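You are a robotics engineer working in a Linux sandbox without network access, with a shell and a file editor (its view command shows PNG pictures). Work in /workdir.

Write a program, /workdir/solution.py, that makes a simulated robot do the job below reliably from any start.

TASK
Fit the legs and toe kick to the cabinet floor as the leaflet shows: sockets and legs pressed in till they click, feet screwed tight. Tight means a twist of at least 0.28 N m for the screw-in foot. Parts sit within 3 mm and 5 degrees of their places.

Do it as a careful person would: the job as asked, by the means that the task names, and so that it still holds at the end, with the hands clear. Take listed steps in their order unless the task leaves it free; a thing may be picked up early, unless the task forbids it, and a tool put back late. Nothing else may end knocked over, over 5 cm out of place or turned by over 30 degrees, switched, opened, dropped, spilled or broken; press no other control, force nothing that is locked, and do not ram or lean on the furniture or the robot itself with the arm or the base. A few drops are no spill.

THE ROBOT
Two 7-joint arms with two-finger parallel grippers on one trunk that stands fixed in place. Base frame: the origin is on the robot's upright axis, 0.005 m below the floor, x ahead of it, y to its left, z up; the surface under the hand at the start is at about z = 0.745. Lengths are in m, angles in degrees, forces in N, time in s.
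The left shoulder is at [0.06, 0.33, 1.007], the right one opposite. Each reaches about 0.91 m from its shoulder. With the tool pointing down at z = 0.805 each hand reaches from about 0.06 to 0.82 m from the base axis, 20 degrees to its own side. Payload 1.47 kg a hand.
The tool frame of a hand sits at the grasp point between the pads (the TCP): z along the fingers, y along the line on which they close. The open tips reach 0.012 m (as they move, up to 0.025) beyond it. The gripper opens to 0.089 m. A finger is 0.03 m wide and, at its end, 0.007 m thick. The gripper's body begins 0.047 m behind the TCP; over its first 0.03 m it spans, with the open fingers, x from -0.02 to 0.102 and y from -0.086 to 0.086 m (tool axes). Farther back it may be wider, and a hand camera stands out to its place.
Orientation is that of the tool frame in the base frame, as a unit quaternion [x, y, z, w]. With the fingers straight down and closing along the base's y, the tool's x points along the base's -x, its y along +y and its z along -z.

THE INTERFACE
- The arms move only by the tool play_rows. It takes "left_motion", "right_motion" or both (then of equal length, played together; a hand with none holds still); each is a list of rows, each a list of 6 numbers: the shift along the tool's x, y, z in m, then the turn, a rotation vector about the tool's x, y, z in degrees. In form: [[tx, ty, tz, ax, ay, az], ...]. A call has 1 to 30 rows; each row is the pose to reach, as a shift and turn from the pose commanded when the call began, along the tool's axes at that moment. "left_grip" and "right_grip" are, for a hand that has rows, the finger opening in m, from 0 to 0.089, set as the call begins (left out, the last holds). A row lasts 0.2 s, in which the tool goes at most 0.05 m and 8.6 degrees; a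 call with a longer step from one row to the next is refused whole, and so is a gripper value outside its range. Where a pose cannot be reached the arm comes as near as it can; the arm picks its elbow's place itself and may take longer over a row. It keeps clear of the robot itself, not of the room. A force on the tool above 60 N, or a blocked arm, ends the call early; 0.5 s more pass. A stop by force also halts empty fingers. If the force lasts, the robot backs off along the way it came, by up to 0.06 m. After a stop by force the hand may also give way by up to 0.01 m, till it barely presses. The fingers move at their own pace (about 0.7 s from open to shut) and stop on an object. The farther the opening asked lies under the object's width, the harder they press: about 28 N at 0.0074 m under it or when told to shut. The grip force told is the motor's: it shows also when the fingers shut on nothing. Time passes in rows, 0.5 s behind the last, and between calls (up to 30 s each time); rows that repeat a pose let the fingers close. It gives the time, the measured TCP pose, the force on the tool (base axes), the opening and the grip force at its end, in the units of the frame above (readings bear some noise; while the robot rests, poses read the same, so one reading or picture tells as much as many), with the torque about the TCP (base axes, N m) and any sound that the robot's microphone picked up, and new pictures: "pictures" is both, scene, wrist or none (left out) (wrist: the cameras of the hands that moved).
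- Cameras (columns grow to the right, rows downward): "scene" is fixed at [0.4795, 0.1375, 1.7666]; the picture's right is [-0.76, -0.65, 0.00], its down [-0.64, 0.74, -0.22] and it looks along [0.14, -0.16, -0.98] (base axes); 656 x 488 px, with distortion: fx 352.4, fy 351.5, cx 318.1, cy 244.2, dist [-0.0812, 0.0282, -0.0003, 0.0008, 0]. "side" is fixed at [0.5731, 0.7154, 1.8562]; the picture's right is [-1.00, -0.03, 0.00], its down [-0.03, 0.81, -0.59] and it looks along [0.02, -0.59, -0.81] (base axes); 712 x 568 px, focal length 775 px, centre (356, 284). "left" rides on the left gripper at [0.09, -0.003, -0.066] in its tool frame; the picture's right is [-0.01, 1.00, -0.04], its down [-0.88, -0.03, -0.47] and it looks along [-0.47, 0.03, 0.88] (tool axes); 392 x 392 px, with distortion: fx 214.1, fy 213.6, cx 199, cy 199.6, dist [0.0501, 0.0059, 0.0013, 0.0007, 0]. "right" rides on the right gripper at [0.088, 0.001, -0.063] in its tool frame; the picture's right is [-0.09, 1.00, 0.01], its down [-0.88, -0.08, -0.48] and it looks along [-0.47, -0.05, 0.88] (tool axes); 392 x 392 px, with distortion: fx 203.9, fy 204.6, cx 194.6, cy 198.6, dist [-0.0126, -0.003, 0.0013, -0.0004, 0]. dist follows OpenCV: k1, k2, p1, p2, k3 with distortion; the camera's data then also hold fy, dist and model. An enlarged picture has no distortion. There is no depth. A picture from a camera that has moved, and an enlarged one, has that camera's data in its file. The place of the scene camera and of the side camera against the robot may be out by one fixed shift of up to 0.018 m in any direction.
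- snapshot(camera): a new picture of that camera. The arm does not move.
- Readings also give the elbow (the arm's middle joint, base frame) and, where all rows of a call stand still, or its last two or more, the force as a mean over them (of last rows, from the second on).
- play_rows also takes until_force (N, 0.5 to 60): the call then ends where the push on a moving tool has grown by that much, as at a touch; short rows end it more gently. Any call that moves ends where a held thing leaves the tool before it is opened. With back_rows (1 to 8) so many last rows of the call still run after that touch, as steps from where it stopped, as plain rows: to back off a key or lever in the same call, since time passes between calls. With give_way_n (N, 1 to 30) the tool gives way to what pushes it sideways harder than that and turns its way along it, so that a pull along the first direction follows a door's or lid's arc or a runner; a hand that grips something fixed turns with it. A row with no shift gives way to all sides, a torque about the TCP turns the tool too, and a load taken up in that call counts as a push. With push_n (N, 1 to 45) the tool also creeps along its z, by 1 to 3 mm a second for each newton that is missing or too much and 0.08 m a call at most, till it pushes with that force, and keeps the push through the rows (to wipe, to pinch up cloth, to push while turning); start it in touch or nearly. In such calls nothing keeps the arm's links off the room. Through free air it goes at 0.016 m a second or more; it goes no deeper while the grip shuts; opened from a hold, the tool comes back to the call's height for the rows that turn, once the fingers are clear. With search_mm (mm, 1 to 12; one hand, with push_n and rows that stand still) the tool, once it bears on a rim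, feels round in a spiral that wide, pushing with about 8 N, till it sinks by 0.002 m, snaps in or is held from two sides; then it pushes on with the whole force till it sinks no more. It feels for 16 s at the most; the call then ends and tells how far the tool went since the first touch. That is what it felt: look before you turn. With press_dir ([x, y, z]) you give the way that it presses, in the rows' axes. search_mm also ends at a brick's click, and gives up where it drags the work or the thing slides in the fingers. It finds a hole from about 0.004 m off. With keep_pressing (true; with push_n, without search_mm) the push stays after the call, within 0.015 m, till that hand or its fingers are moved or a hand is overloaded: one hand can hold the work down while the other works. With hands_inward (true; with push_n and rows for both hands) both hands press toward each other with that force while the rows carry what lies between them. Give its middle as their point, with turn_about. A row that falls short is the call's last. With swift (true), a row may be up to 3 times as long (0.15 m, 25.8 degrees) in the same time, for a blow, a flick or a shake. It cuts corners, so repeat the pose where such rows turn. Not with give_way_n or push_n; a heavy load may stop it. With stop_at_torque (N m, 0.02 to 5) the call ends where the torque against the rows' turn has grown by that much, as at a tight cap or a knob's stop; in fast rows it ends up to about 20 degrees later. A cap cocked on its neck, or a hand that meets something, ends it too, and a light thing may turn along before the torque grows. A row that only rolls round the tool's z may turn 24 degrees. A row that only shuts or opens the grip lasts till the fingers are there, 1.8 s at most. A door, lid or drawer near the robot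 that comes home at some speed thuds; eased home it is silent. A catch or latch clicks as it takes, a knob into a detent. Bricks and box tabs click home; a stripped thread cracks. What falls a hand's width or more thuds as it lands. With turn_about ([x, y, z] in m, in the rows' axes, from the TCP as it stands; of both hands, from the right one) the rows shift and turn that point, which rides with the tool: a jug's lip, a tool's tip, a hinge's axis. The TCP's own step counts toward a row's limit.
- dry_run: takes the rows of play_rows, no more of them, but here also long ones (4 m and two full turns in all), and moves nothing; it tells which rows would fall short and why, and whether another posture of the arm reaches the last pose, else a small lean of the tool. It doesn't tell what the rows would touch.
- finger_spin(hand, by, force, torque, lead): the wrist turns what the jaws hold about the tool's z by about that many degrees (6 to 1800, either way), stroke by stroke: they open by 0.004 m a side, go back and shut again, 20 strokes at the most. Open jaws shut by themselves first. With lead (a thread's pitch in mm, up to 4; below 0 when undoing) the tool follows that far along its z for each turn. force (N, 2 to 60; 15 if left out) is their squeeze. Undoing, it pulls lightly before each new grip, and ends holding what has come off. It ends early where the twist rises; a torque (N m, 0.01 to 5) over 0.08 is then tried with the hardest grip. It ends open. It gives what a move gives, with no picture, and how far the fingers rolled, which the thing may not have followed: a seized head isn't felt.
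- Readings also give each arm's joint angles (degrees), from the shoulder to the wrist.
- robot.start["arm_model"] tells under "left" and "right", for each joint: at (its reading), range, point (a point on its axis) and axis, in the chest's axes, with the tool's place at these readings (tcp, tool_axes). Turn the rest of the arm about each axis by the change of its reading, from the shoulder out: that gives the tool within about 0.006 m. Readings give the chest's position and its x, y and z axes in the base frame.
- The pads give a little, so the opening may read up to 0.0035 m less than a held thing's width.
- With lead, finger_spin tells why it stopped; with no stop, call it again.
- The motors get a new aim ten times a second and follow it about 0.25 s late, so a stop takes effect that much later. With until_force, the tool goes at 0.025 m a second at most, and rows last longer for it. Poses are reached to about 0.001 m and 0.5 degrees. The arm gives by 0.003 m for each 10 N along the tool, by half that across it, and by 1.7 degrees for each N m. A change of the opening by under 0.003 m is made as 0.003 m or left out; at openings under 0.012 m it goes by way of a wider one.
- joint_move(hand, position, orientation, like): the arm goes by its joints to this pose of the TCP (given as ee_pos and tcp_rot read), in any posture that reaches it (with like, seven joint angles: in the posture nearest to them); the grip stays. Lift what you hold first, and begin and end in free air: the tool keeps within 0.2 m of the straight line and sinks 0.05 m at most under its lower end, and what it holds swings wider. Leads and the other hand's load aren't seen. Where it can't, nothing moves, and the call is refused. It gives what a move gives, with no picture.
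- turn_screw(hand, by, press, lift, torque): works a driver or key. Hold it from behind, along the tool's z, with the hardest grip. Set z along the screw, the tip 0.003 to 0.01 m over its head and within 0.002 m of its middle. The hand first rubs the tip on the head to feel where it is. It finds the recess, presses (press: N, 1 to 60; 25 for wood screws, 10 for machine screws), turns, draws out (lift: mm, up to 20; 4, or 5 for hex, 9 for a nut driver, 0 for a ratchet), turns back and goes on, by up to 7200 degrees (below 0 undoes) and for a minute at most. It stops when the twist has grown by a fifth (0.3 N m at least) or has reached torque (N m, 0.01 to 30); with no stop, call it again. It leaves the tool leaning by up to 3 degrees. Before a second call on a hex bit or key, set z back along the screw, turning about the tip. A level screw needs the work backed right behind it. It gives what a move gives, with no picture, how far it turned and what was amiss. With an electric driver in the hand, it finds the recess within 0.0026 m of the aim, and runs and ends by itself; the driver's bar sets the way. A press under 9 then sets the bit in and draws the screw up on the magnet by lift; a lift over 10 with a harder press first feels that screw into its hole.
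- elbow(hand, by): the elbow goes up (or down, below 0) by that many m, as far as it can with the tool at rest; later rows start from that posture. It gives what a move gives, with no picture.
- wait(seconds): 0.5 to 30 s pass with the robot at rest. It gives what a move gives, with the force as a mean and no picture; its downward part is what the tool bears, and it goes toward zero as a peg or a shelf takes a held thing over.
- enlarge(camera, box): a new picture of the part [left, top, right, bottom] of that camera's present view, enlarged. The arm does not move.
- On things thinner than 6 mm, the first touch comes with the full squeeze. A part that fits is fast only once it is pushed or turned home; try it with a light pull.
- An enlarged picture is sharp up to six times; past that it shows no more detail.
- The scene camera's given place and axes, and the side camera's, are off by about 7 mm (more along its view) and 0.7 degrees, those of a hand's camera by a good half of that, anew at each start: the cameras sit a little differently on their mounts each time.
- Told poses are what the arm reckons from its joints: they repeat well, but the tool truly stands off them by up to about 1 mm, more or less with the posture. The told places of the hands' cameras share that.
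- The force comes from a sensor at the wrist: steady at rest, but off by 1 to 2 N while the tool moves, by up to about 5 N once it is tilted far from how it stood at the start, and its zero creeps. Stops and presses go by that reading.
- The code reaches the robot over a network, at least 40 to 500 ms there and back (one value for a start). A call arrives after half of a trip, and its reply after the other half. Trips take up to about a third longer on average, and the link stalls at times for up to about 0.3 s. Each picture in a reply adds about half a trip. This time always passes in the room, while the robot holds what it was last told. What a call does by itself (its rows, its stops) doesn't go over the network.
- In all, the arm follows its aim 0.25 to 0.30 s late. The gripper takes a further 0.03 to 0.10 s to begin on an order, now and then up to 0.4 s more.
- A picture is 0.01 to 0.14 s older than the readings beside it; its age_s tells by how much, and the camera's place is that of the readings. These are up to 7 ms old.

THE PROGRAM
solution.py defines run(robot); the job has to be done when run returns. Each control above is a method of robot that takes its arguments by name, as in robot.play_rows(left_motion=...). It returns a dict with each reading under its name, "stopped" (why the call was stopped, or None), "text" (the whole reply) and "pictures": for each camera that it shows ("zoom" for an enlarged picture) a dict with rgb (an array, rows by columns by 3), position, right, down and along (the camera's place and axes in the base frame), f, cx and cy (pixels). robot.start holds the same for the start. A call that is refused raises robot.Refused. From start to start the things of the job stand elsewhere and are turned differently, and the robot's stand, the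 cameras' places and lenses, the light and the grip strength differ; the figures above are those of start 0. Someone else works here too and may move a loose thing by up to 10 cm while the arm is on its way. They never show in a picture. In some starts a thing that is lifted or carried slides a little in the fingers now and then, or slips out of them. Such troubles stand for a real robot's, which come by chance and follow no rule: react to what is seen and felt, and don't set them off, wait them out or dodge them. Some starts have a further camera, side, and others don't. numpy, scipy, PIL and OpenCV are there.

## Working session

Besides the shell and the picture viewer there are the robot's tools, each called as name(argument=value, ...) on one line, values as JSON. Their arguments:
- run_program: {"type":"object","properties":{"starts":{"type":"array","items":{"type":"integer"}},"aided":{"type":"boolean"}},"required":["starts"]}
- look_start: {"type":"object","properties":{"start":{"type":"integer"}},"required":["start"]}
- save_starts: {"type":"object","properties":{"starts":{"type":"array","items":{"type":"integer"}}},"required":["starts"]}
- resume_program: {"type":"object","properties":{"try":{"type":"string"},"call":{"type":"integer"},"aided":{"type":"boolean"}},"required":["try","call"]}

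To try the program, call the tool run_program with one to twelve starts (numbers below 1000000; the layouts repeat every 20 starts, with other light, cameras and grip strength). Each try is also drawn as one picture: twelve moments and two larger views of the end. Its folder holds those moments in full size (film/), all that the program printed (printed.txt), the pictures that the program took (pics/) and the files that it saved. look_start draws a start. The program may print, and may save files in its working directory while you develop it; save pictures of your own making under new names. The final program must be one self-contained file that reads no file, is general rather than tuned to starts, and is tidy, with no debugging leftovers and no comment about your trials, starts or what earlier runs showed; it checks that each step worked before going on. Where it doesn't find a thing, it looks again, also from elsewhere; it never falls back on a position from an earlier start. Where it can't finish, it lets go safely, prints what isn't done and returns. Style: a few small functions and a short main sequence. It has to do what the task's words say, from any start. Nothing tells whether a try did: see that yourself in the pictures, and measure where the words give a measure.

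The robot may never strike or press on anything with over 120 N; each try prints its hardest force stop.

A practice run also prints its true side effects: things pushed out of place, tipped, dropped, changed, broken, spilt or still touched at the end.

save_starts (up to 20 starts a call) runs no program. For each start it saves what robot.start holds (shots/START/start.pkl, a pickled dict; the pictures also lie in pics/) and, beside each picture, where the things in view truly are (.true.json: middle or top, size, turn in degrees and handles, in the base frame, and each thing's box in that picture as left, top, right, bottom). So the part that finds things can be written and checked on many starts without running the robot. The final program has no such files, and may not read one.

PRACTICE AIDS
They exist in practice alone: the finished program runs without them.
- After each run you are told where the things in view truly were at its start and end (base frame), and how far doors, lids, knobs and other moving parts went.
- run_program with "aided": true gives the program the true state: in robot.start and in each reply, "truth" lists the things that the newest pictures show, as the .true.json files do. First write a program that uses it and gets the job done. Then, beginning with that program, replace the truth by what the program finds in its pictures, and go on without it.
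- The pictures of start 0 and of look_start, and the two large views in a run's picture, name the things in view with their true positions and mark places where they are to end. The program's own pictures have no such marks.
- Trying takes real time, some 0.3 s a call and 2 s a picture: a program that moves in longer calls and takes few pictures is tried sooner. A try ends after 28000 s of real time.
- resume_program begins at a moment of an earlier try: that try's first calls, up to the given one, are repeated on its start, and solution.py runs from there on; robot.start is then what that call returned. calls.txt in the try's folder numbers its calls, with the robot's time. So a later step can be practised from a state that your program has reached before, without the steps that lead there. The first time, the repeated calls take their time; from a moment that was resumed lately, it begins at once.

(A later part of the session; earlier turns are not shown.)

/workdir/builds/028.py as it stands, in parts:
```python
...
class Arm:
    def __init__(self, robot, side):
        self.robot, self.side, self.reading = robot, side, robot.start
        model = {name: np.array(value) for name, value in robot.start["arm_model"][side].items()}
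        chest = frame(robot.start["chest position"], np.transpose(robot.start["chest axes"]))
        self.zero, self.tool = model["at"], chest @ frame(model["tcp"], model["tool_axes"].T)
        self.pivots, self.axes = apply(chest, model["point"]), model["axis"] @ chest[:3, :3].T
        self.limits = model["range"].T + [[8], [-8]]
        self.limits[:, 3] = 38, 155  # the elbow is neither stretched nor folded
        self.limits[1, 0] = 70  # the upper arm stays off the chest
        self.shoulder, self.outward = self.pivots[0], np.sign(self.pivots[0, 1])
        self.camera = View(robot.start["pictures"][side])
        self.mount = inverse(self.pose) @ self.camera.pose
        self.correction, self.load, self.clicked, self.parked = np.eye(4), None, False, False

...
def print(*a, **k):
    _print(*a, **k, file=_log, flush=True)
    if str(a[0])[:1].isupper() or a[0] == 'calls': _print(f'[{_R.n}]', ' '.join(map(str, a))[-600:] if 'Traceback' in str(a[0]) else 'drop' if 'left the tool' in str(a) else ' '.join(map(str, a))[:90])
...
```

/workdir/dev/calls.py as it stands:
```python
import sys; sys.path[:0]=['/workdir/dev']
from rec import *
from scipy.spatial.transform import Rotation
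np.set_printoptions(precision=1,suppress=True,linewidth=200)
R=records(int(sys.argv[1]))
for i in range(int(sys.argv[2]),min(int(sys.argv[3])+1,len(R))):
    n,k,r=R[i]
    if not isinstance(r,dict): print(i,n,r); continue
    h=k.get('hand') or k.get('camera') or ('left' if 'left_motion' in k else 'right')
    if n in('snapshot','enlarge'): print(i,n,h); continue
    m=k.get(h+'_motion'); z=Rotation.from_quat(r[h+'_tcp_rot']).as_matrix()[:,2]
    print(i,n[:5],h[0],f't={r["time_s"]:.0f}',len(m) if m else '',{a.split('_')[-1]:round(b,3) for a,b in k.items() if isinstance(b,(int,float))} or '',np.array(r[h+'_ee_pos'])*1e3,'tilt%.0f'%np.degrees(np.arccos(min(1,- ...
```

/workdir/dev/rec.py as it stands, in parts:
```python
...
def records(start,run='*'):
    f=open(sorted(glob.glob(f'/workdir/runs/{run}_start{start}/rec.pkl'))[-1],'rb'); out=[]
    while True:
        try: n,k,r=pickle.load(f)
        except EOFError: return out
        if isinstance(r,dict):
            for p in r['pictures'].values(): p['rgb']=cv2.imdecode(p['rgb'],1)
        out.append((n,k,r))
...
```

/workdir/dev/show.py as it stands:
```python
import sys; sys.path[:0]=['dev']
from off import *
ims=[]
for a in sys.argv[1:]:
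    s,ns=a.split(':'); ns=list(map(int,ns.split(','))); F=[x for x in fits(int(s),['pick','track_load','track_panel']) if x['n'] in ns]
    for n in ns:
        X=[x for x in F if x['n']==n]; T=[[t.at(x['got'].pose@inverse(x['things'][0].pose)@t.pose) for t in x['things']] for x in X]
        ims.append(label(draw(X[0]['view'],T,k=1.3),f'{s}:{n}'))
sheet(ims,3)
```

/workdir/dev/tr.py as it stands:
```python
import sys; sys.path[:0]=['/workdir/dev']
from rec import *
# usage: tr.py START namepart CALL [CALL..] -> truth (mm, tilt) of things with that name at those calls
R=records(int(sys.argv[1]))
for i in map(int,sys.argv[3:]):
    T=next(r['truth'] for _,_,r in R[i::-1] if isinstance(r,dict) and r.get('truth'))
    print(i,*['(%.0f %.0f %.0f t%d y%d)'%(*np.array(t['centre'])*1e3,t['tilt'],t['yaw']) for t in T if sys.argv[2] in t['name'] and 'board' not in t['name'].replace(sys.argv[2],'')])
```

run_program(starts=[75,73,78,82,95,93,92,94], aided=true)

```text
start 75: the program ran to its end; ended at 1449 s after 650 calls; force stops 0; side effects: none; picture: runs/028_start75/film.png
truly, at the start (base frame, m): cabinet floor panel middle [0.408, -0.017, 0.744], turned -87.0 degrees; toe kick middle [0.601, 0.012, 0.795], turned -85.0 degrees; leg socket middle [0.451, 0.332, 0.764], turned 96.0 degrees; leg socket middle [0.461, 0.237, 0.764], turned 96.0 degrees; leg socket middle [0.368, 0.323, 0.764], turned 96.0 degrees; leg socket middle [0.378, 0.228, 0.764], turned 96.0 degrees; cabinet leg middle [0.502, -0.241, 0.776], turned -136.0 degrees; cabinet leg middle [0.458, -0.384, 0.752], turned -8.0 degrees; cabinet leg middle [0.675, -0.369, 0.752], turned -89.0 degrees; cabinet leg middle [0.652, -0.221, 0.752], turned 0.0 degrees; screw-in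 foot middle [0.357, -0.225, 0.759], turned -122.0 degrees; screw-in foot middle [0.348, -0.308, 0.759], turned 147.0 degrees; screw-in foot middle [0.438, -0.234, 0.759], turned -23.0 degrees; screw-in foot middle [0.429, -0.316, 0.759], turned -132.0 degrees; leg parts board middle [0.442, -0.276, 0.746], turned -96.0 degrees; toe kick parts board middle [0.615, 0.014, 0.753], turned -85.0 degrees
truly, at the end (base frame, m): cabinet floor panel middle [0.402, -0.02, 0.744], turned -88.0 degrees; toe kick middle [0.451, -0.017, 0.792], turned -88.0 degrees; leg socket middle [0.443, -0.099, 0.76], turned 92.0 degrees; leg socket middle [0.436, 0.063, 0.76], turned 92.0 degrees; leg socket middle [0.332, -0.104, 0.76], turned -87.0 degrees; leg socket middle [0.325, 0.058, 0.76], turned 92.0 degrees; cabinet leg middle [0.325, 0.058, 0.793], turned -91.0 degrees; cabinet leg middle [0.332, -0.104, 0.793], turned 18.0 degrees; cabinet leg middle [0.436, 0.063, 0.793], turned -27.0 degrees; cabinet leg middle [0.443, -0.099, 0.793], turned 51.0 degrees; screw-in foot middle [0.436, 0.063, 0.831], turned -157.0 degrees; screw-in foot middle [0.325, 0.058, 0.831], turned 117.0 degrees; screw-in foot middle [0.443, -0.099, 0.831], turned -60.0 degrees; screw-in foot middle [0.332, -0.104, 0.831], turned -150.0 degrees; yellow cloth middle [0.601, 0.587, 0.759], its own corners [[0.501, 0.528, 0.737], [0.6, 0.562, 0.737], [0.724, 0.674, 0.737], [0.585, 0.526, 0.737]], 25% lying open; leg socket parts board middle [0.414, 0.28, 0.746], turned -84.0 degrees
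[73] OUT OF REACH 73
[74] OUT OF REACH 74
[74] Setback: a pose is out of reach
[76] OUT OF REACH 76
[113] OUT OF REACH 113
[114] OUT OF REACH 114
[114] Setback: a pose is out of reach
[116] OUT OF REACH 116
[271] drop
[650] All parts are fitted.
[650] calls 650 sim 1449.2 real 1923 cpu 228

start 73: the program ran to its end; ended at 1205 s after 618 calls; force stops 0; side effects: none; picture: runs/028_start73/film.png
truly, at the start (base frame, m): cabinet floor panel middle [0.418, 0.091, 0.756], turned -93.0 degrees; toe kick middle [0.632, 0.116, 0.815], turned -102.0 degrees; leg socket middle [0.542, 0.446, 0.778], turned 93.0 degrees; leg socket middle [0.548, 0.335, 0.778], turned 93.0 degrees; leg socket middle [0.351, 0.459, 0.766], turned -28.0 degrees; leg socket middle [0.452, 0.329, 0.778], turned 93.0 degrees; cabinet leg middle [0.521, -0.122, 0.792], turned 116.0 degrees; cabinet leg middle [0.516, -0.218, 0.792], turned -4.0 degrees; cabinet leg middle [0.647, -0.204, 0.764], turned 101.0 degrees; cabinet leg middle [0.674, -0.131, 0.764], turned -69.0 degrees; screw-in foot middle [0.352, -0.113, 0.773], turned -179.0 degrees; screw-in foot middle [0.347, -0.21, 0.773], turned 111.0 degrees; screw-in foot middle [0.446, -0.118, 0.773], turned 120.0 degrees; screw-in foot middle [0.465, -0.333, 0.767], turned 126.0 degrees; leg parts board middle [0.455, -0.167, 0.758], turned -93.0 degrees; toe kick parts board middle [0.649, 0.112, 0.766], turned -102.0 degrees
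truly, at the end (base frame, m): cabinet floor panel middle [0.413, 0.093, 0.756], turned -93.0 degrees; toe kick middle [0.469, 0.089, 0.811], turned -93.0 degrees; leg socket middle [0.322, 0.003, 0.774], turned -93.0 degrees; leg socket middle [0.461, 0.185, 0.774], turned 87.0 degrees; leg socket middle [0.333, 0.192, 0.774], turned -93.0 degrees; leg socket middle [0.451, -0.004, 0.774], turned 87.0 degrees; cabinet leg middle [0.333, 0.192, 0.812], turned 141.0 degrees; cabinet leg middle [0.461, 0.185, 0.812], turned 44.0 degrees; cabinet leg middle [0.322, 0.003, 0.812], turned 31.0 degrees; cabinet leg middle [0.451, -0.004, 0.812], turned -11.0 degrees; screw-in foot middle [0.322, 0.003, 0.857], turned -45.0 degrees; screw-in foot middle [0.461, 0.185, 0.857], turned -89.0 degrees; screw-in foot middle [0.451, -0.004, 0.857], turned -69.0 degrees; screw-in foot middle [0.333, 0.192, 0.857], turned -57.0 degrees; leg socket parts board middle [0.497, 0.388, 0.758], turned -87.0 degrees
[192] Setback: the fingers do not get down beside the part
[618] All parts are fitted.
[618] calls 618 sim 1204.9 real 1798 cpu 241

start 78: the program ran to its end; ended at 988 s after 549 calls; force stops 0; side effects: none; picture: runs/028_start78/film.png
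truly, at the start (base frame, m): cabinet floor panel middle [0.387, -0.054, 0.756], turned -97.0 degrees; toe kick middle [0.571, -0.073, 0.81], turned -101.0 degrees; leg socket middle [0.461, 0.304, 0.777], turned 89.0 degrees; leg socket middle [0.459, 0.202, 0.777], turned 89.0 degrees; leg socket middle [0.372, 0.306, 0.777], turned 89.0 degrees; leg socket middle [0.37, 0.204, 0.777], turned 89.0 degrees; cabinet leg middle [0.481, -0.285, 0.789], turned -50.0 degrees; cabinet leg middle [0.468, -0.373, 0.789], turned -46.0 degrees; cabinet leg middle [0.539, -0.294, 0.789], turned 7.0 degrees; cabinet leg middle [0.676, -0.311, 0.764], turned 112.0 degrees; screw-in foot middle [0.327, -0.262, 0.772], turned 86.0 degrees; screw-in foot middle [0.314, -0.349, 0.772], turned 149.0 degrees; screw-in foot middle [0.413, -0.275, 0.772], turned 141.0 degrees; screw-in foot middle [0.407, -0.484, 0.766], turned 53.0 degrees; leg parts board middle [0.416, -0.32, 0.758], turned -99.0 degrees; leg socket parts board middle [0.416, 0.254, 0.758], turned -91.0 degrees
truly, at the end (base frame, m): cabinet floor panel middle [0.382, -0.051, 0.756], turned -100.0 degrees; toe kick middle [0.434, -0.06, 0.806], turned -99.0 degrees; leg socket middle [0.406, -0.143, 0.773], turned 80.0 degrees; leg socket middle [0.436, 0.028, 0.773], turned 80.0 degrees; leg socket middle [0.29, -0.123, 0.773], turned -100.0 degrees; leg socket middle [0.32, 0.048, 0.773], turned 80.0 degrees; cabinet leg middle [0.29, -0.123, 0.807], turned -14.0 degrees; cabinet leg middle [0.436, 0.028, 0.807], turned -2.0 degrees; cabinet leg middle [0.32, 0.048, 0.807], turned 63.0 degrees; cabinet leg middle [0.406, -0.143, 0.807], turned 20.0 degrees; screw-in foot middle [0.29, -0.123, 0.849],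 turned -127.0 degrees; screw-in foot middle [0.32, 0.048, 0.849], turned 155.0 degrees; screw-in foot middle [0.406, -0.143, 0.849], turned -109.0 degrees; screw-in foot middle [0.436, 0.028, 0.849], turned -133.0 degrees; leg parts board middle [0.416, -0.32, 0.758], turned -99.0 degrees; leg socket parts board middle [0.417, 0.254, 0.758], turned -91.0 degrees
[462] drop
[549] All parts are fitted.
[549] calls 549 sim 988.1 real 1290 cpu 103

start 82: the program ran to its end; ended at 1499 s after 765 calls; force stops 0; side effects: none; picture: runs/028_start82/film.png
truly, at the start (base frame, m): cabinet floor panel middle [0.389, -0.017, 0.758], turned -103.0 degrees; toe kick middle [0.584, -0.042, 0.809], turned -92.0 degrees; leg socket middle [0.426, 0.318, 0.777], turned 94.0 degrees; leg socket middle [0.433, 0.22, 0.777], turned 94.0 degrees; leg socket middle [0.342, 0.312, 0.777], turned 94.0 degrees; leg socket middle [0.349, 0.214, 0.777], turned 94.0 degrees; cabinet leg middle [0.478, -0.486, 0.765], turned 153.0 degrees; cabinet leg middle [0.384, -0.477, 0.765], turned 104.0 degrees; cabinet leg middle [0.631, -0.304, 0.765], turned -36.0 degrees; cabinet leg middle [0.589, -0.408, 0.765], turned 87.0 degrees; screw-in foot middle [0.324, -0.279, 0.773], turned 126.0 degrees; screw-in foot middle [0.325, -0.364, 0.773], turned 139.0 degrees; screw-in foot middle [0.405, -0.214, 0.767], turned -119.0 degrees; screw-in foot middle [0.407, -0.363, 0.773], turned 2.0 degrees; leg parts board middle [0.416, -0.321, 0.76], turned -90.0 degrees; toe kick parts board middle [0.599, -0.042, 0.766], turned -92.0 degrees
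truly, at the end (base frame, m): cabinet floor panel middle [0.388, -0.019, 0.758], turned -103.0 degrees; toe kick middle [0.435, -0.03, 0.805], turned -103.0 degrees; leg socket middle [0.296, -0.082, 0.774], turned 77.0 degrees; leg socket middle [0.443, 0.053, 0.774], turned 77.0 degrees; leg socket middle [0.405, -0.108, 0.774], turned 77.0 degrees; leg socket middle [0.333, 0.079, 0.774], turned 76.0 degrees; cabinet leg middle [0.405, -0.108, 0.807], turned 48.0 degrees; cabinet leg middle [0.296, -0.082, 0.807], turned 47.0 degrees; cabinet leg middle [0.443, 0.053, 0.807], turned -28.0 degrees; cabinet leg middle [0.333, 0.079, 0.807], turned 32.0 degrees; screw-in foot middle [0.296, -0.082, 0.846], turned -117.0 degrees; screw-in foot middle [0.333, 0.079, 0.846], turned 104.0 degrees; screw-in foot middle [0.443, 0.053, 0.846], turned -164.0 degrees; screw-in foot middle [0.405, -0.108, 0.846], turned 111.0 degrees; leg parts board middle [0.416, -0.321, 0.76], turned -90.0 degrees; yellow cloth middle [0.591, 0.54, 0.772], its own corners [[0.491, 0.482, 0.75], [0.59, 0.515, 0.75], [0.715, 0.626, 0.75], [0.574, 0.479, 0.75]], 25% lying open
[474] REFUSED 474 joint_move it found no way there; nothing moved
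[488] Setback: the panel is not where it was
[548] Setback: the foot has slid in the fingers and may be askew
[599] Setback: the fingers do not get down beside the part
[634] OUT OF REACH 634
[635] OUT OF REACH 635
[635] Setback: a pose is out of reach
[637] OUT OF REACH 637
[670] OUT OF REACH 670
[671] OUT OF REACH 671
[671] Setback: a pose is out of reach
[673] OUT OF REACH 673
[765] All parts are fitted.
[765] calls 765 sim 1498.6 real 1938 cpu 203

start 95: the program ran to its end; ended at 1333 s after 693 calls; force stops 0; side effects: none; picture: runs/028_start95/film.png
truly, at the start (base frame, m): cabinet floor panel middle [0.408, -0.017, 0.744], turned -87.0 degrees; toe kick middle [0.601, 0.012, 0.795], turned -85.0 degrees; leg socket middle [0.451, 0.332, 0.764], turned 96.0 degrees; leg socket middle [0.461, 0.237, 0.764], turned 96.0 degrees; leg socket middle [0.368, 0.323, 0.764], turned 96.0 degrees; leg socket middle [0.378, 0.228, 0.764], turned 96.0 degrees; cabinet leg middle [0.502, -0.241, 0.776], turned -136.0 degrees; cabinet leg middle [0.458, -0.384, 0.752], turned -8.0 degrees; cabinet leg middle [0.675, -0.369, 0.752], turned -89.0 degrees; cabinet leg middle [0.652, -0.221, 0.752], turned 0.0 degrees; screw-in foot middle [0.357, -0.225, 0.759], turned -122.0 degrees; screw-in foot middle [0.348, -0.308, 0.759], turned 147.0 degrees; screw-in foot middle [0.438, -0.234, 0.759], turned -23.0 degrees; screw-in foot middle [0.429, -0.316, 0.759], turned -132.0 degrees; leg parts board middle [0.442, -0.276, 0.746], turned -96.0 degrees; leg socket parts board middle [0.415, 0.28, 0.746], turned -84.0 degrees
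truly, at the end (base frame, m): cabinet floor panel middle [0.405, -0.019, 0.744], turned -87.0 degrees; toe kick middle [0.454, -0.016, 0.792], turned -87.0 degrees; leg socket middle [0.446, -0.098, 0.76], turned 93.0 degrees; leg socket middle [0.437, 0.065, 0.76], turned 93.0 degrees; leg socket middle [0.335, -0.104, 0.76], turned -87.0 degrees; leg socket middle [0.327, 0.059, 0.76], turned 92.0 degrees; cabinet leg middle [0.437, 0.065, 0.793], turned -104.0 degrees; cabinet leg middle [0.327, 0.059, 0.793], turned -131.0 degrees; cabinet leg middle [0.335, -0.104, 0.793], turned 49.0 degrees; cabinet leg middle [0.446, -0.098, 0.793], turned -69.0 degrees; screw-in foot middle [0.437, 0.065, 0.831], turned -157.0 degrees; screw-in foot middle [0.327, 0.059, 0.831], turned 125.0 degrees; screw-in foot middle [0.446, -0.098, 0.831], turned -59.0 degrees; screw-in foot middle [0.335, -0.104, 0.831], turned -150.0 degrees; yellow cloth middle [0.601, 0.587, 0.759], its own corners [[0.501, 0.528, 0.737], [0.6, 0.562, 0.737], [0.724, 0.674, 0.737], [0.585, 0.526, 0.737]], 25% lying open; leg socket parts board middle [0.415, 0.28, 0.746], turned -84.0 degrees
[216] drop
[266] Setback: the leg is not properly in the hand
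[400] Setback: no leg found that can be brought to a free seat
[693] All parts are fitted.
[693] calls 693 sim 1333.4 real 1828 cpu 280

start 93: the program ran to its end; ended at 1469 s after 684 calls; force stops 0; side effects: none; picture: runs/028_start93/film.png
truly, at the start (base frame, m): cabinet floor panel middle [0.418, 0.091, 0.756], turned -93.0 degrees; toe kick middle [0.632, 0.116, 0.815], turned -102.0 degrees; leg socket middle [0.542, 0.446, 0.778], turned 93.0 degrees; leg socket middle [0.548, 0.335, 0.778], turned 93.0 degrees; leg socket middle [0.351, 0.459, 0.766], turned -28.0 degrees; leg socket middle [0.452, 0.329, 0.778], turned 93.0 degrees; cabinet leg middle [0.521, -0.122, 0.792], turned 116.0 degrees; cabinet leg middle [0.516, -0.218, 0.792], turned -4.0 degrees; cabinet leg middle [0.647, -0.204, 0.764], turned 101.0 degrees; cabinet leg middle [0.674, -0.131, 0.764], turned -69.0 degrees; screw-in foot middle [0.352, -0.113, 0.773], turned -179.0 degrees; screw-in foot middle [0.347, -0.21, 0.773], turned 111.0 degrees; screw-in foot middle [0.446, -0.118, 0.773], turned 120.0 degrees; screw-in foot middle [0.465, -0.333, 0.767], turned 126.0 degrees; leg parts board middle [0.455, -0.167, 0.758], turned -93.0 degrees; leg socket parts board middle [0.497, 0.388, 0.758], turned -87.0 degrees
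truly, at the end (base frame, m): cabinet floor panel middle [0.415, 0.094, 0.756], turned -99.0 degrees; toe kick middle [0.472, 0.086, 0.812], turned -98.0 degrees; leg socket middle [0.316, 0.014, 0.774], turned -99.0 degrees; leg socket middle [0.472, 0.181, 0.774], turned 81.0 degrees; leg socket middle [0.345, 0.201, 0.774], turned -99.0 degrees; leg socket middle [0.443, -0.006, 0.774], turned 81.0 degrees; cabinet leg middle [0.345, 0.201, 0.812], turned 134.0 degrees; cabinet leg middle [0.472, 0.181, 0.812], turned 33.0 degrees; cabinet leg middle [0.316, 0.014, 0.812], turned 81.0 degrees; cabinet leg middle [0.443, -0.006, 0.812], turned -8.0 degrees; screw-in foot middle [0.316, 0.014, 0.857], turned -59.0 degrees; screw-in foot middle [0.472, 0.181, 0.857], turned -90.0 degrees; screw-in foot middle [0.443, -0.006, 0.857], turned -84.0 degrees; screw-in foot middle [0.345, 0.201, 0.857], turned -64.0 degrees; leg socket parts board middle [0.497, 0.388, 0.758], turned -87.0 degrees
[195] Setback: the fingers do not get down beside the part
[257] Setback: the fingers do not get down beside the part
[684] All parts are fitted.
[684] calls 684 sim 1468.5 real 2019 cpu 271

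start 92: the program ran to its end; ended at 1064 s after 541 calls; force stops 0; side effects: none; picture: runs/028_start92/film.png
truly, at the start (base frame, m): cabinet floor panel middle [0.404, 0.111, 0.748], turned -90.0 degrees; toe kick middle [0.578, 0.086, 0.801], turned -90.0 degrees; leg socket middle [0.488, 0.417, 0.769], turned 91.0 degrees; leg socket middle [0.49, 0.317, 0.769], turned 91.0 degrees; leg socket middle [0.319, 0.439, 0.757], turned 44.0 degrees; leg socket middle [0.403, 0.316, 0.769], turned 91.0 degrees; cabinet leg middle [0.486, -0.067, 0.756], turned -24.0 degrees; cabinet leg middle [0.388, -0.064, 0.756], turned -178.0 degrees; cabinet leg middle [0.539, -0.167, 0.781], turned 103.0 degrees; cabinet leg middle [0.69, -0.205, 0.756], turned -48.0 degrees; screw-in foot middle [0.332, -0.137, 0.764], turned -64.0 degrees; screw-in foot middle [0.319, -0.223, 0.764], turned -125.0 degrees; screw-in foot middle [0.496, -0.334, 0.758], turned 39.0 degrees; screw-in foot middle [0.403, -0.235, 0.764], turned 83.0 degrees; leg socket parts board middle [0.446, 0.366, 0.75], turned -89.0 degrees; leg parts board middle [0.419, -0.193, 0.75], turned -98.0 degrees
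truly, at the end (base frame, m): cabinet floor panel middle [0.406, 0.114, 0.748], turned -92.0 degrees; toe kick middle [0.458, 0.112, 0.797], turned -92.0 degrees; leg socket middle [0.442, 0.028, 0.765], turned -92.0 degrees; leg socket middle [0.448, 0.197, 0.765], turned 88.0 degrees; leg socket middle [0.333, 0.201, 0.765], turned -92.0 degrees; leg socket middle [0.327, 0.032, 0.765], turned 88.0 degrees; cabinet leg middle [0.327, 0.032, 0.798], turned 42.0 degrees; cabinet leg middle [0.442, 0.028, 0.798], turned 58.0 degrees; cabinet leg middle [0.333, 0.201, 0.798], turned 146.0 degrees; cabinet leg middle [0.448, 0.197, 0.798], turned -57.0 degrees; screw-in foot middle [0.448, 0.197, 0.839], turned 127.0 degrees; screw-in foot middle [0.333, 0.201, 0.839], turned -9.0 degrees; screw-in foot middle [0.442, 0.028, 0.839], turned -130.0 degrees; screw-in foot middle [0.327, 0.032, 0.839], turned -88.0 degrees; leg socket parts board middle [0.446, 0.366, 0.75], turned -89.0 degrees
[266] REFUSED 266 joint_move it found no way there; nothing moved
[541] All parts are fitted.
[541] calls 541 sim 1064.3 real 1409 cpu 120

start 94: the program ran to its end; ended at 1600 s after 685 calls; force stops 0; side effects: none; picture: runs/028_start94/film.png
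truly, at the start (base frame, m): cabinet floor panel middle [0.469, 0.07, 0.758], turned -87.0 degrees; toe kick middle [0.664, 0.075, 0.814], turned -90.0 degrees; leg socket middle [0.553, 0.405, 0.779], turned 79.0 degrees; leg socket middle [0.531, 0.3, 0.779], turned 79.0 degrees; leg socket middle [0.355, 0.429, 0.767], turned -133.0 degrees; leg socket middle [0.365, 0.327, 0.767], turned -115.0 degrees; cabinet leg middle [0.582, -0.163, 0.793], turned 160.0 degrees; cabinet leg middle [0.49, -0.345, 0.766], turned 88.0 degrees; cabinet leg middle [0.732, -0.153, 0.766], turned -82.0 degrees; cabinet leg middle [0.747, -0.255, 0.766], turned 165.0 degrees; screw-in foot middle [0.419, -0.151, 0.774], turned 6.0 degrees; screw-in foot middle [0.413, -0.244, 0.774], turned -16.0 degrees; screw-in foot middle [0.51, -0.157, 0.774], turned -45.0 degrees; screw-in foot middle [0.608, -0.362, 0.768], turned 73.0 degrees; leg parts board middle [0.517, -0.204, 0.76], turned -94.0 degrees; leg socket parts board middle [0.496, 0.362, 0.76], turned -101.0 degrees
truly, at the end (base frame, m): cabinet floor panel middle [0.466, 0.073, 0.758], turned -87.0 degrees; toe kick middle [0.52, 0.076, 0.81], turned -87.0 degrees; leg socket middle [0.512, -0.015, 0.775], turned -87.0 degrees; leg socket middle [0.502, 0.166, 0.775], turned -87.0 degrees; leg socket middle [0.378, 0.16, 0.775], turned 93.0 degrees; leg socket middle [0.388, -0.022, 0.775], turned -87.0 degrees; cabinet leg middle [0.502, 0.166, 0.812], turned -177.0 degrees; cabinet leg middle [0.378, 0.16, 0.812], turned -5.0 degrees; cabinet leg middle [0.512, -0.015, 0.812], turned -52.0 degrees; cabinet leg middle [0.388, -0.022, 0.812], turned -3.0 degrees; screw-in foot middle [0.388, -0.022, 0.855],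 turned 71.0 degrees; screw-in foot middle [0.502, 0.166, 0.855], turned 97.0 degrees; screw-in foot middle [0.512, -0.015, 0.855], turned 58.0 degrees; screw-in foot middle [0.378, 0.16, 0.855], turned -140.0 degrees; leg socket parts board middle [0.497, 0.361, 0.76], turned -101.0 degrees
[190] drop
[237] Setback: the leg is not properly in the hand
[303] REFUSED 303 joint_move it found no way there; nothing moved
[454] Setback: the foot has slid in the fingers and may be askew
[685] All parts are fitted.
[685] calls 685 sim 1599.6 real 2171 cpu 319
```

```bash
cd /workdir; python3 dev/calls.py 75 70 77 j | cut -c1-150; python3 dev/calls.py 82 629 637 j | cut -c1-150; python3 - <<'E'
import sys; sys.path[:0]=['/workdir/dev']
from rec import *
for s,n in (75,73),(82,634): t=records(s)[n][2]['text']; i=t.index('out of reach'); print(t[max(0,i-200):i+300].replace('\n',' ')); print(records(s)[0][2]['arm_model']['right']['range'])
E
```

```text
70 joint r t=149   [ 718.4 -280.1  828.6] tilt39 F [-0.4  0.2  0. ] w88.8   [  0  33   2 116 -14  -8 -17]
71 joint r t=151   [ 771.  -277.1  833.5] tilt15 F [-0.3  0.2  0.2] w88.8   [ 4 46  1 77 -5 43 -9]
72 joint r t=153   [ 708.6 -213.1  894.6] tilt12 F [ 0.  -0.5 -0.1] w88.8   [ 6 59  4 38  2 94  0]
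73 play_ r t=154 2  [ 711.2 -212.5  891.5] tilt12 F [-0.1 -0.3  0.3] w88.8   [ 7 64  4 28  2 98  0]
74 play_ r t=155 2  [ 712.  -212.3  890.8] tilt12 F [ 0.  -0.5  0.3] w88.8   [  7  69   4  19   2 102   1]
75 play_ r t=156 1 {'grip': 0.089} [ 711.7 -212.5  890.3] tilt12 F [ 0.2 -0.5  0.2] w88.8   [  7  69   4  20   2 102   1]
76 play_ r t=158 4  [ 709.6 -212.9  905.5] tilt12 F [ 0.2 -0.4  0.5] w88.8   [  7  66   5  23   2 101   1]
77 play_ r t=159 1 {'grip': 0.089} [ 709.5 -213.   905. ] tilt12 F [ 0.3 -0.3  0.6] w88.8   [  7  66   5  23   2 101   1]
629 snapshot left
630 play_ l t=1222 1 {'grip': 0.063} [ 458.    88.2 1002.7] tilt30 F [0.3 0.  0.4] w62.7   [ 15  -8   4 125  35  60 -93]
631 joint l t=1224   [492.2 -72.5 971.9] tilt27 F [-0.1  0.   0.4] w62.7   [ 29  26   5  85  26  75 -72]
632 joint l t=1226   [ 425.4 -206.7  850.5] tilt25 F [-0.4 -0.2  0.3] w62.7   [ 48  61   0  43  19  92 -51]
633 snapshot left
634 play_ l t=1227 2  [ 437.2 -208.5  838. ] tilt26 F [-0.3  0.5 -0.3] w62.7   [ 46  73   7  23  14  99 -51]
635 play_ l t=1229 2  [ 437.9 -207.5  836.1] tilt26 F [-0.4 -0.2  0.6] w62.7   [ 46  76   6  19  14 101 -50]
636 play_ l t=1231 1 {'grip': 0.076} [ 437.6 -208.   836.5] tilt26 F [-0.6 -0.1  0.6] w75.5   [ 46  74   6  22  14 100 -51]
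637 play_ l t=1232 4  [ 436.3 -206.9  859.4] tilt26 F [-0.3  0.   0.5] w75.5   [ 46  72   7  23  14 101 -50]
-0.3, 0.3] right_moment: [0.04, -0.01, 0.01] right_grip_width: 0.0888 right_grip_force: 0.1 right_joint angles: [6.8, 64.5, 4.4, 28.3, 2.2, 97.9, 0.5] right_elbow: [0.344, -0.2919, 1.0859] right hand out of reach, approached as far as the arm can: row 1 (row 1: the arm is stretched; short by 0.006 m and 1.0 degrees) right joints allow a turn about the tool's z of: [180.0, -180.0] chest position: [-0.0003, 0.0001, 1.0069] chest axes: [[1.0, 0.0, 0.0002], [0.0, 1.0, 0.0], [-0.0002, 0.0, 1.0]]
[[-175.0, 175.0], [-116.0, 118.0], [-175.0, 175.0], [-3.0, 181.0], [-175.0, 175.0], [-95.0, 178.0], [-175.0, 175.0]]
.3, 0.5, -0.3] left_moment: [-0.08, -0.05, 0.0] left_grip_width: 0.0627 left_grip_force: 0.1 left_joint angles: [46.0, 73.2, 6.6, 23.2, 14.0, 99.2, -50.8] left_elbow: [0.261, 0.113, 1.0419] left hand out of reach, approached as far as the arm can: row 1 (row 1: the arm is stretched; short by 0.01 m and 1.0 degrees) right_ee_pos: [0.3002, -0.5592, 1.057] right_tcp_rot: [0.923, -0.384, 0.001, -0.001] right_ft_force: [-0.4, -0.4, -1.0] right_moment: [0.05, -0.05, 0.01] right_grip_width: 0.0627 righ
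[[-175.0, 175.0], [-116.0, 118.0], [-175.0, 175.0], [-3.0, 181.0], [-175.0, 175.0], [-95.0, 178.0], [-175.0, 175.0]]
```

```bash
cd /workdir; awk '/^\[46[0-9] |^\[45[0-9] /{p=1} p' runs/028_start82/log.txt | grep -v -E "stroke|tighten|OUT" | awk '!(/track_panel/ && $1==l){print} {l=$1}' | cut -c1-130 | head -56; python3 dev/tr.py 82 "screw-in foot" 470 486 488 520 545 590 630| cut -c1-150
```

```text
[463 t=890] left foot [ 0.4069 -0.2057] -> 0 tilts 11 65
   468 pick 0.76 -0.1 1.8 -0.0 1.2 0.5 0.5
   470 lower straddle 0.5
REFUSED 474 joint_move it found no way there; nothing moved
   478 track_panel 0.37 -0.1 0.0 0.0 0.0 0.0 0.0
   480 lower gauge 13.1
   482 track_load 0.50 -1.8 0.2 -0.0 0.0 -0.0 -1.4
   486 lower put_down 6.1
Setback: the panel is not where it was
   517 track_panel 0.79 0.5 -0.3 0.0 0.0 0.0 -0.2
[517] survey s=0.9378 [ 0.3872 -0.0187  0.7583] f54(407,-210,-2)
[517 t=982] left foot [ 0.4069 -0.21  ] -> 0 tilts 24 45
   521 pick 0.78 1.2 1.7 -0.0 0.9 0.4 -0.4
   523 lower straddle 8.1
   527 lower straddle 6.3
   531 lower straddle 4.7
   539 track_panel 0.56 -1.0 0.5 0.0 0.0 0.0 0.1
   541 lower gauge 15.5
   546 lower put_down 7.9
Setback: the foot has slid in the fingers and may be askew
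   577 track_panel 0.76 0.9 -0.2 0.0 0.0 0.0 -0.1
[577] survey s=0.9378 [ 0.3871 -0.0185  0.7583] f54(410,-213,-2)
[577 t=1101] left foot [ 0.4098 -0.2126] -> 0 tilts 9 45
   581 pick 0.52 0.3 0.2 -0.0 -5.3 3.4 -0.3
   583 lower straddle 14.8
   587 lower straddle 14.7
   591 lower straddle 14.6
   595 lower straddle 15.0
   599 lower straddle 14.7
Setback: the fingers do not get down beside the part
   629 track_panel 0.73 0.2 -0.4 0.0 0.0 0.0 -0.0
[629] survey s=0.9378 [ 0.3873 -0.0189  0.7583] f54(416,-216,-2)
[629 t=1190] left foot [ 0.4164 -0.2158] -> 0 tilts 24 45
   633 pick 0.50 -1.0 1.5 -0.1 -2.0 2.2 -3.0
Setback: a pose is out of reach
   665 track_panel 0.82 -0.1 0.5 0.0 0.0 0.0 0.0
[665] survey s=0.9378 [ 0.3872 -0.0184  0.7583] f54(417,-216,-2)
[665 t=1275] left foot [ 0.4168 -0.2159] -> 0 tilts 24 45
   669 pick 0.48 1.5 -3.0 -0.0 -1.3 4.0 -12.8
Setback: a pose is out of reach
   701 track_panel 0.73 -0.0 0.0 0.0 0.0 0.0 0.1
[701] survey s=0.9378 [ 0.3871 -0.0183  0.7583] f54(417,-216,-2)
[701 t=1350] left foot [ 0.4167 -0.2158] -> 0 tilts 28 65
   706 pick 0.74 1.9 2.0 0.0 1.1 0.6 0.0
   708 lower straddle -0.3
   715 track_panel 0.63 -0.2 -1.7 0.0 0.0 0.0 -0.1
   717 lower gauge 13.2
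   719 track_load 0.48 -2.7 0.2 -0.0 0.0 -0.0 0.2
   722 lower insert 11.0
   730 track_panel 0.73 -0.0 1.2 0.0 0.0 0.0 0.3
   732 lower reach_over 0.4
All parts are fitted.
calls 765 sim 1498.6 real 1938 cpu 203
470 (295 -82 846 t0 y-117) (333 79 846 t0 y104) (405 -214 767 t54 y-119) (405 -107 846 t0 y111)
486 (295 -82 846 t0 y-117) (333 79 846 t0 y104) (404 -217 767 t53 y-120) (405 -107 846 t0 y111)
488 (295 -82 846 t0 y-117) (333 79 846 t0 y104) (405 -217 767 t54 y-119) (405 -107 846 t0 y111)
520 (295 -82 846 t0 y-117) (333 79 846 t0 y104) (405 -217 767 t54 y-119) (405 -107 846 t0 y111)
545 (295 -82 846 t0 y-117) (333 79 846 t0 y104) (404 -220 803 t53 y-111) (405 -107 846 t0 y111)
590 (295 -82 846 t0 y-117) (333 79 846 t0 y104) (405 -219 767 t54 y-106) (405 -107 846 t0 y111)
630 (295 -82 846 t0 y-117) (333 79 846 t0 y104) (412 -222 767 t54 y-105) (405 -107 846 t0 y111)
```

```bash
cd /workdir; f(){ grep -v -E "stroke|tighten|OUT|track_panel|find_open|bore" runs/028_start$1/log.txt | grep -B$2 -A2 -E "^Setback" | cut -c1-230; }; echo 93; f 93 7; echo 95; f 95 4; echo 94; f 94 4
```

```text
93
[172 t=324] right leg [ 0.6754 -0.1317] -> None tilts 21 15
   177 pick 0.82 -1.0 1.8 -0.0 -0.0 -0.0 -0.2
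   179 lower straddle 12.6
   183 lower straddle 12.4
   187 lower straddle 12.3
   191 lower straddle 12.1
   195 lower straddle 12.3
Setback: the fingers do not get down beside the part
[236] survey s=1.0742 [0.4171 0.0935 0.7559] f0(347,-209,5) f0(352,-112,5) f0(447,-117,4) f0(466,-333,-2) l0(517,-218,4) l0(522,-121,3) l90(648,-204,-0) l90(689,-126,-0) t0(662,112,23)
[236 t=482] right leg [ 0.6889 -0.1263] -> None tilts 21 15
   239 pick 0.84 -0.6 1.0 -0.0 0.0 -0.0 -0.2
   241 lower straddle 15.9
   245 lower straddle 15.5
   249 lower straddle 15.5
   253 lower straddle 15.6
   257 lower straddle 15.8
Setback: the fingers do not get down beside the part
[296] survey s=1.0742 [0.4171 0.0933 0.7559] f0(347,-209,5) f0(352,-112,5) f0(447,-118,5) f0(466,-333,-2) l0(517,-218,4) l0(522,-121,3) l90(648,-204,-1) l90(689,-127,-0) t0(662,112,23)
[296 t=638] right leg [ 0.689  -0.1266] -> None tilts 15 15
95
   202 lower put_down 8.7
[204 t=366] right leg [ 0.3872 -0.019 ] -> 3 tilts 52 38
   210 pick 0.81 -2.4 0.2 -0.1 -0.0 0.0 0.4
   212 lower straddle 0.0
Setback: stopped (right hand): the held thing left the tool; the commanded pose is now the measured one
[260] survey s=0.9244 [ 0.4049 -0.0188  0.7444] f0(349,-308,4) f0(357,-225,4) f0(430,-316,4) f0(438,-234,4) l0(503,-241,4) l90(653,-221,1) l90(676,-369,1) t0(627,15,20)
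[260 t=477] right leg [ 0.6525 -0.221 ] -> None tilts 15 15
   263 pick 0.79 0.4 0.0 -0.1 -0.0 0.0 -0.5
   265 lower straddle 0.5
Setback: the leg is not properly in the hand
[300] survey s=0.9244 [ 0.4048 -0.0189  0.7444] f0(349,-308,5) f0(357,-225,5) f0(430,-316,5) f0(438,-234,4) l0(503,-240,3) l90(676,-369,1) l90(748,-253,1) t0(627,15,20)
[300 t=582] right leg [ 0.7475 -0.2531] -> None tilts 15 15
--
   387 track_load 0.66 -0.2 0.1 -0.0 0.0 -0.3 2.4
   390 lower insert 1.3
   398 lower reach_over 0.3
   heard 399 snap
Setback: no leg found that can be brought to a free seat
[431] survey s=0.9244 [ 0.405  -0.0188  0.7444] f0(349,-308,5) f0(357,-225,4) f0(430,-316,5) f0(438,-233,4) l90(392,-52,17) t0(627,15,20)
[431 t=827] right leg [ 0.3918 -0.0515] -> None tilts 15 15
94
   heard 177 snap
[179 t=381] right leg [ 0.7476 -0.2557] -> None tilts 15 15
   185 pick 0.83 -0.6 0.4 -0.1 0.0 0.0 -0.6
   187 lower straddle -0.4
Setback: stopped in row 1 (right hand): the held thing left the tool; the commanded pose is now the measured one
[228] survey s=1.0332 [0.4643 0.0728 0.7578] f0(413,-244,5) f0(420,-151,5) f0(511,-158,5) f0(608,-363,-1) l0(583,-163,4) l90(491,-347,-0) l90(733,-154,0) l90(752,-256,-1) t0(693,75,22)
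[228 t=537] right leg [ 0.7523 -0.2563] -> None tilts 15 15
   231 pick 0.84 -0.6 0.2 -0.1 0.0 0.0 -0.6
   233 lower straddle -0.6
   237 lower put_down 31.5
Setback: the leg is not properly in the hand
[276] survey s=1.0332 [0.4641 0.0731 0.7578] f0(414,-244,5) f0(420,-151,5) f0(511,-157,5) f0(608,-363,-1) l0(583,-163,2) l90(491,-347,-1) l90(711,-338,0) l90(733,-153,-1) t0(693,75,22)
[276 t=688] right leg [ 0.733  -0.1534] -> None tilts 0 0
--
   440 pick 0.61 0.6 -0.5 0.1 0.0 0.0 0.2
   442 lower straddle -0.3
   448 lower gauge 18.2
   452 lower put_down 9.5
Setback: the foot has slid in the fingers and may be askew
[482] survey s=1.0332 [0.4639 0.073  0.7578] f0(414,-245,5) f0(419,-151,5) f0(511,-158,5) f0(608,-363,-1)
[482 t=1115] left foot [ 0.4188 -0.151 ] -> 3 tilts 0 0
```

```bash
cd /workdir; python3 dev/tr.py 95 "cabinet leg" 205 250 266 310 400 440 | cut -c1-160; python3 dev/tr.py 94 "cabinet leg" 180 228 237 280 | cut -c1-160;
```

```text
205 (502 -241 776 t0 y-136) (385 -19 768 t90 y-146) (675 -369 752 t90 y-89) (652 -221 752 t90 y0)
250 (502 -241 776 t0 y-136) (347 -64 782 t61 y102) (675 -369 752 t90 y-89) (652 -221 752 t90 y0)
266 (502 -241 776 t0 y-136) (347 -64 782 t61 y102) (675 -369 752 t90 y-89) (747 -254 752 t90 y79)
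310 (502 -241 776 t0 y-136) (347 -64 782 t61 y102) (675 -369 752 t90 y-89) (479 -15 808 t90 y4)
400 (436 64 793 t0 y-104) (391 -51 768 t90 y10) (335 -104 793 t0 y50) (446 -98 793 t0 y-69)
440 (436 64 793 t0 y-104) (386 -20 880 t90 y-117) (335 -104 793 t0 y50) (446 -98 793 t0 y-69)
180 (582 -163 793 t0 y160) (490 -345 766 t90 y88) (732 -153 766 t90 y-82) (747 -255 766 t90 y165)
228 (582 -163 793 t0 y160) (490 -345 766 t90 y88) (732 -153 766 t90 y-82) (752 -256 766 t90 y77)
237 (582 -163 793 t0 y160) (490 -345 766 t90 y88) (732 -153 766 t90 y-82) (730 -336 766 t90 y4)
280 (582 -163 793 t0 y160) (490 -345 766 t90 y88) (732 -153 766 t90 y-82) (710 -337 766 t90 y-176)
```

```bash
cd /workdir; python3 dev/calls.py 94 232 238 | cut -c1-130; python3 dev/calls.py 93 179 195 | awk 'NR%4==1 || NR%4==2' | cut -c1-110; rm -f v/a.png; python3 dev/show.py 93:177,239 94:231 82:478,581,669 | head -5
```

```text
232 play_ r t=574 2  [ 727.5 -250.8  820.1] tilt15 F [-0.3  0.7  0.2] w48.8  
233 play_ r t=578 12 {'force': 6} [ 727.  -251.   779.3] tilt15 F [ 0.1  1.2 -0.4] w48.8  
234 play_ r t=579 1 {'grip': 0.0} [ 727.1 -251.   780.3] tilt15 F [1.2 1.1 1.6] w34.3  
235 play_ r t=581 2  [ 726.8 -251.   809.2] tilt15 F [-0.1  0.9 -0.9] w34.3  
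236 joint r t=585   [ 722.1 -361.1  820.9] tilt15 F [-0.2 -0.1 -0.3] w34.3  
237 play_ r t=586 16 {'force': 4} [ 722.2 -360.4  809.4] tilt15 F [-0.4  0.1  0.2] w0.0  and): the held thing left the tool; the c
238 play_ r t=588 1 {'grip': 0.013} [ 722.8 -360.4  811.3] tilt15 F [-0.4  0.1  2.6] w12.8  
179 play_ r t=364 12 {'force': 6} [ 659.1 -108.8  796.8] tilt21 F [ 0.1  0.9 -0.2] w49.0  hand): the force on 
180 play_ r t=366 2  [ 658.1 -108.8  796.4] tilt21 F [1.1 1.5 2.9] w49.0  
183 play_ r t=370 5 {'force': 6} [ 662.3 -106.9  797.8] tilt21 F [0.6 1.  0.1] w49.0  and): the force on the t
184 play_ r t=371 2  [ 662.2 -107.4  797.4] tilt21 F [0.7 0.  2.3] w49.0  
187 play_ r t=375 5 {'force': 6} [ 666.8 -106.1  798.9] tilt21 F [-0.3 -0.2  1.4] w49.0  and): the force on th
188 play_ r t=376 2  [ 666.5 -105.6  798.4] tilt21 F [-0.6  0.1  4.3] w49.0  
191 play_ r t=380 5 {'force': 6} [ 670.5 -103.8  799.8] tilt21 F [ 0.3  1.  -0.4] w49.0  and): the force on th
192 play_ r t=382 2  [ 669.8 -103.7  799.2] tilt21 F [0.7 1.3 3.8] w49.0  
195 play_ r t=386 5 {'force': 6} [ 674.9 -102.6  801.2] tilt21 F [-0.2  0.2  0.3] w49.0  and): the force on th
```

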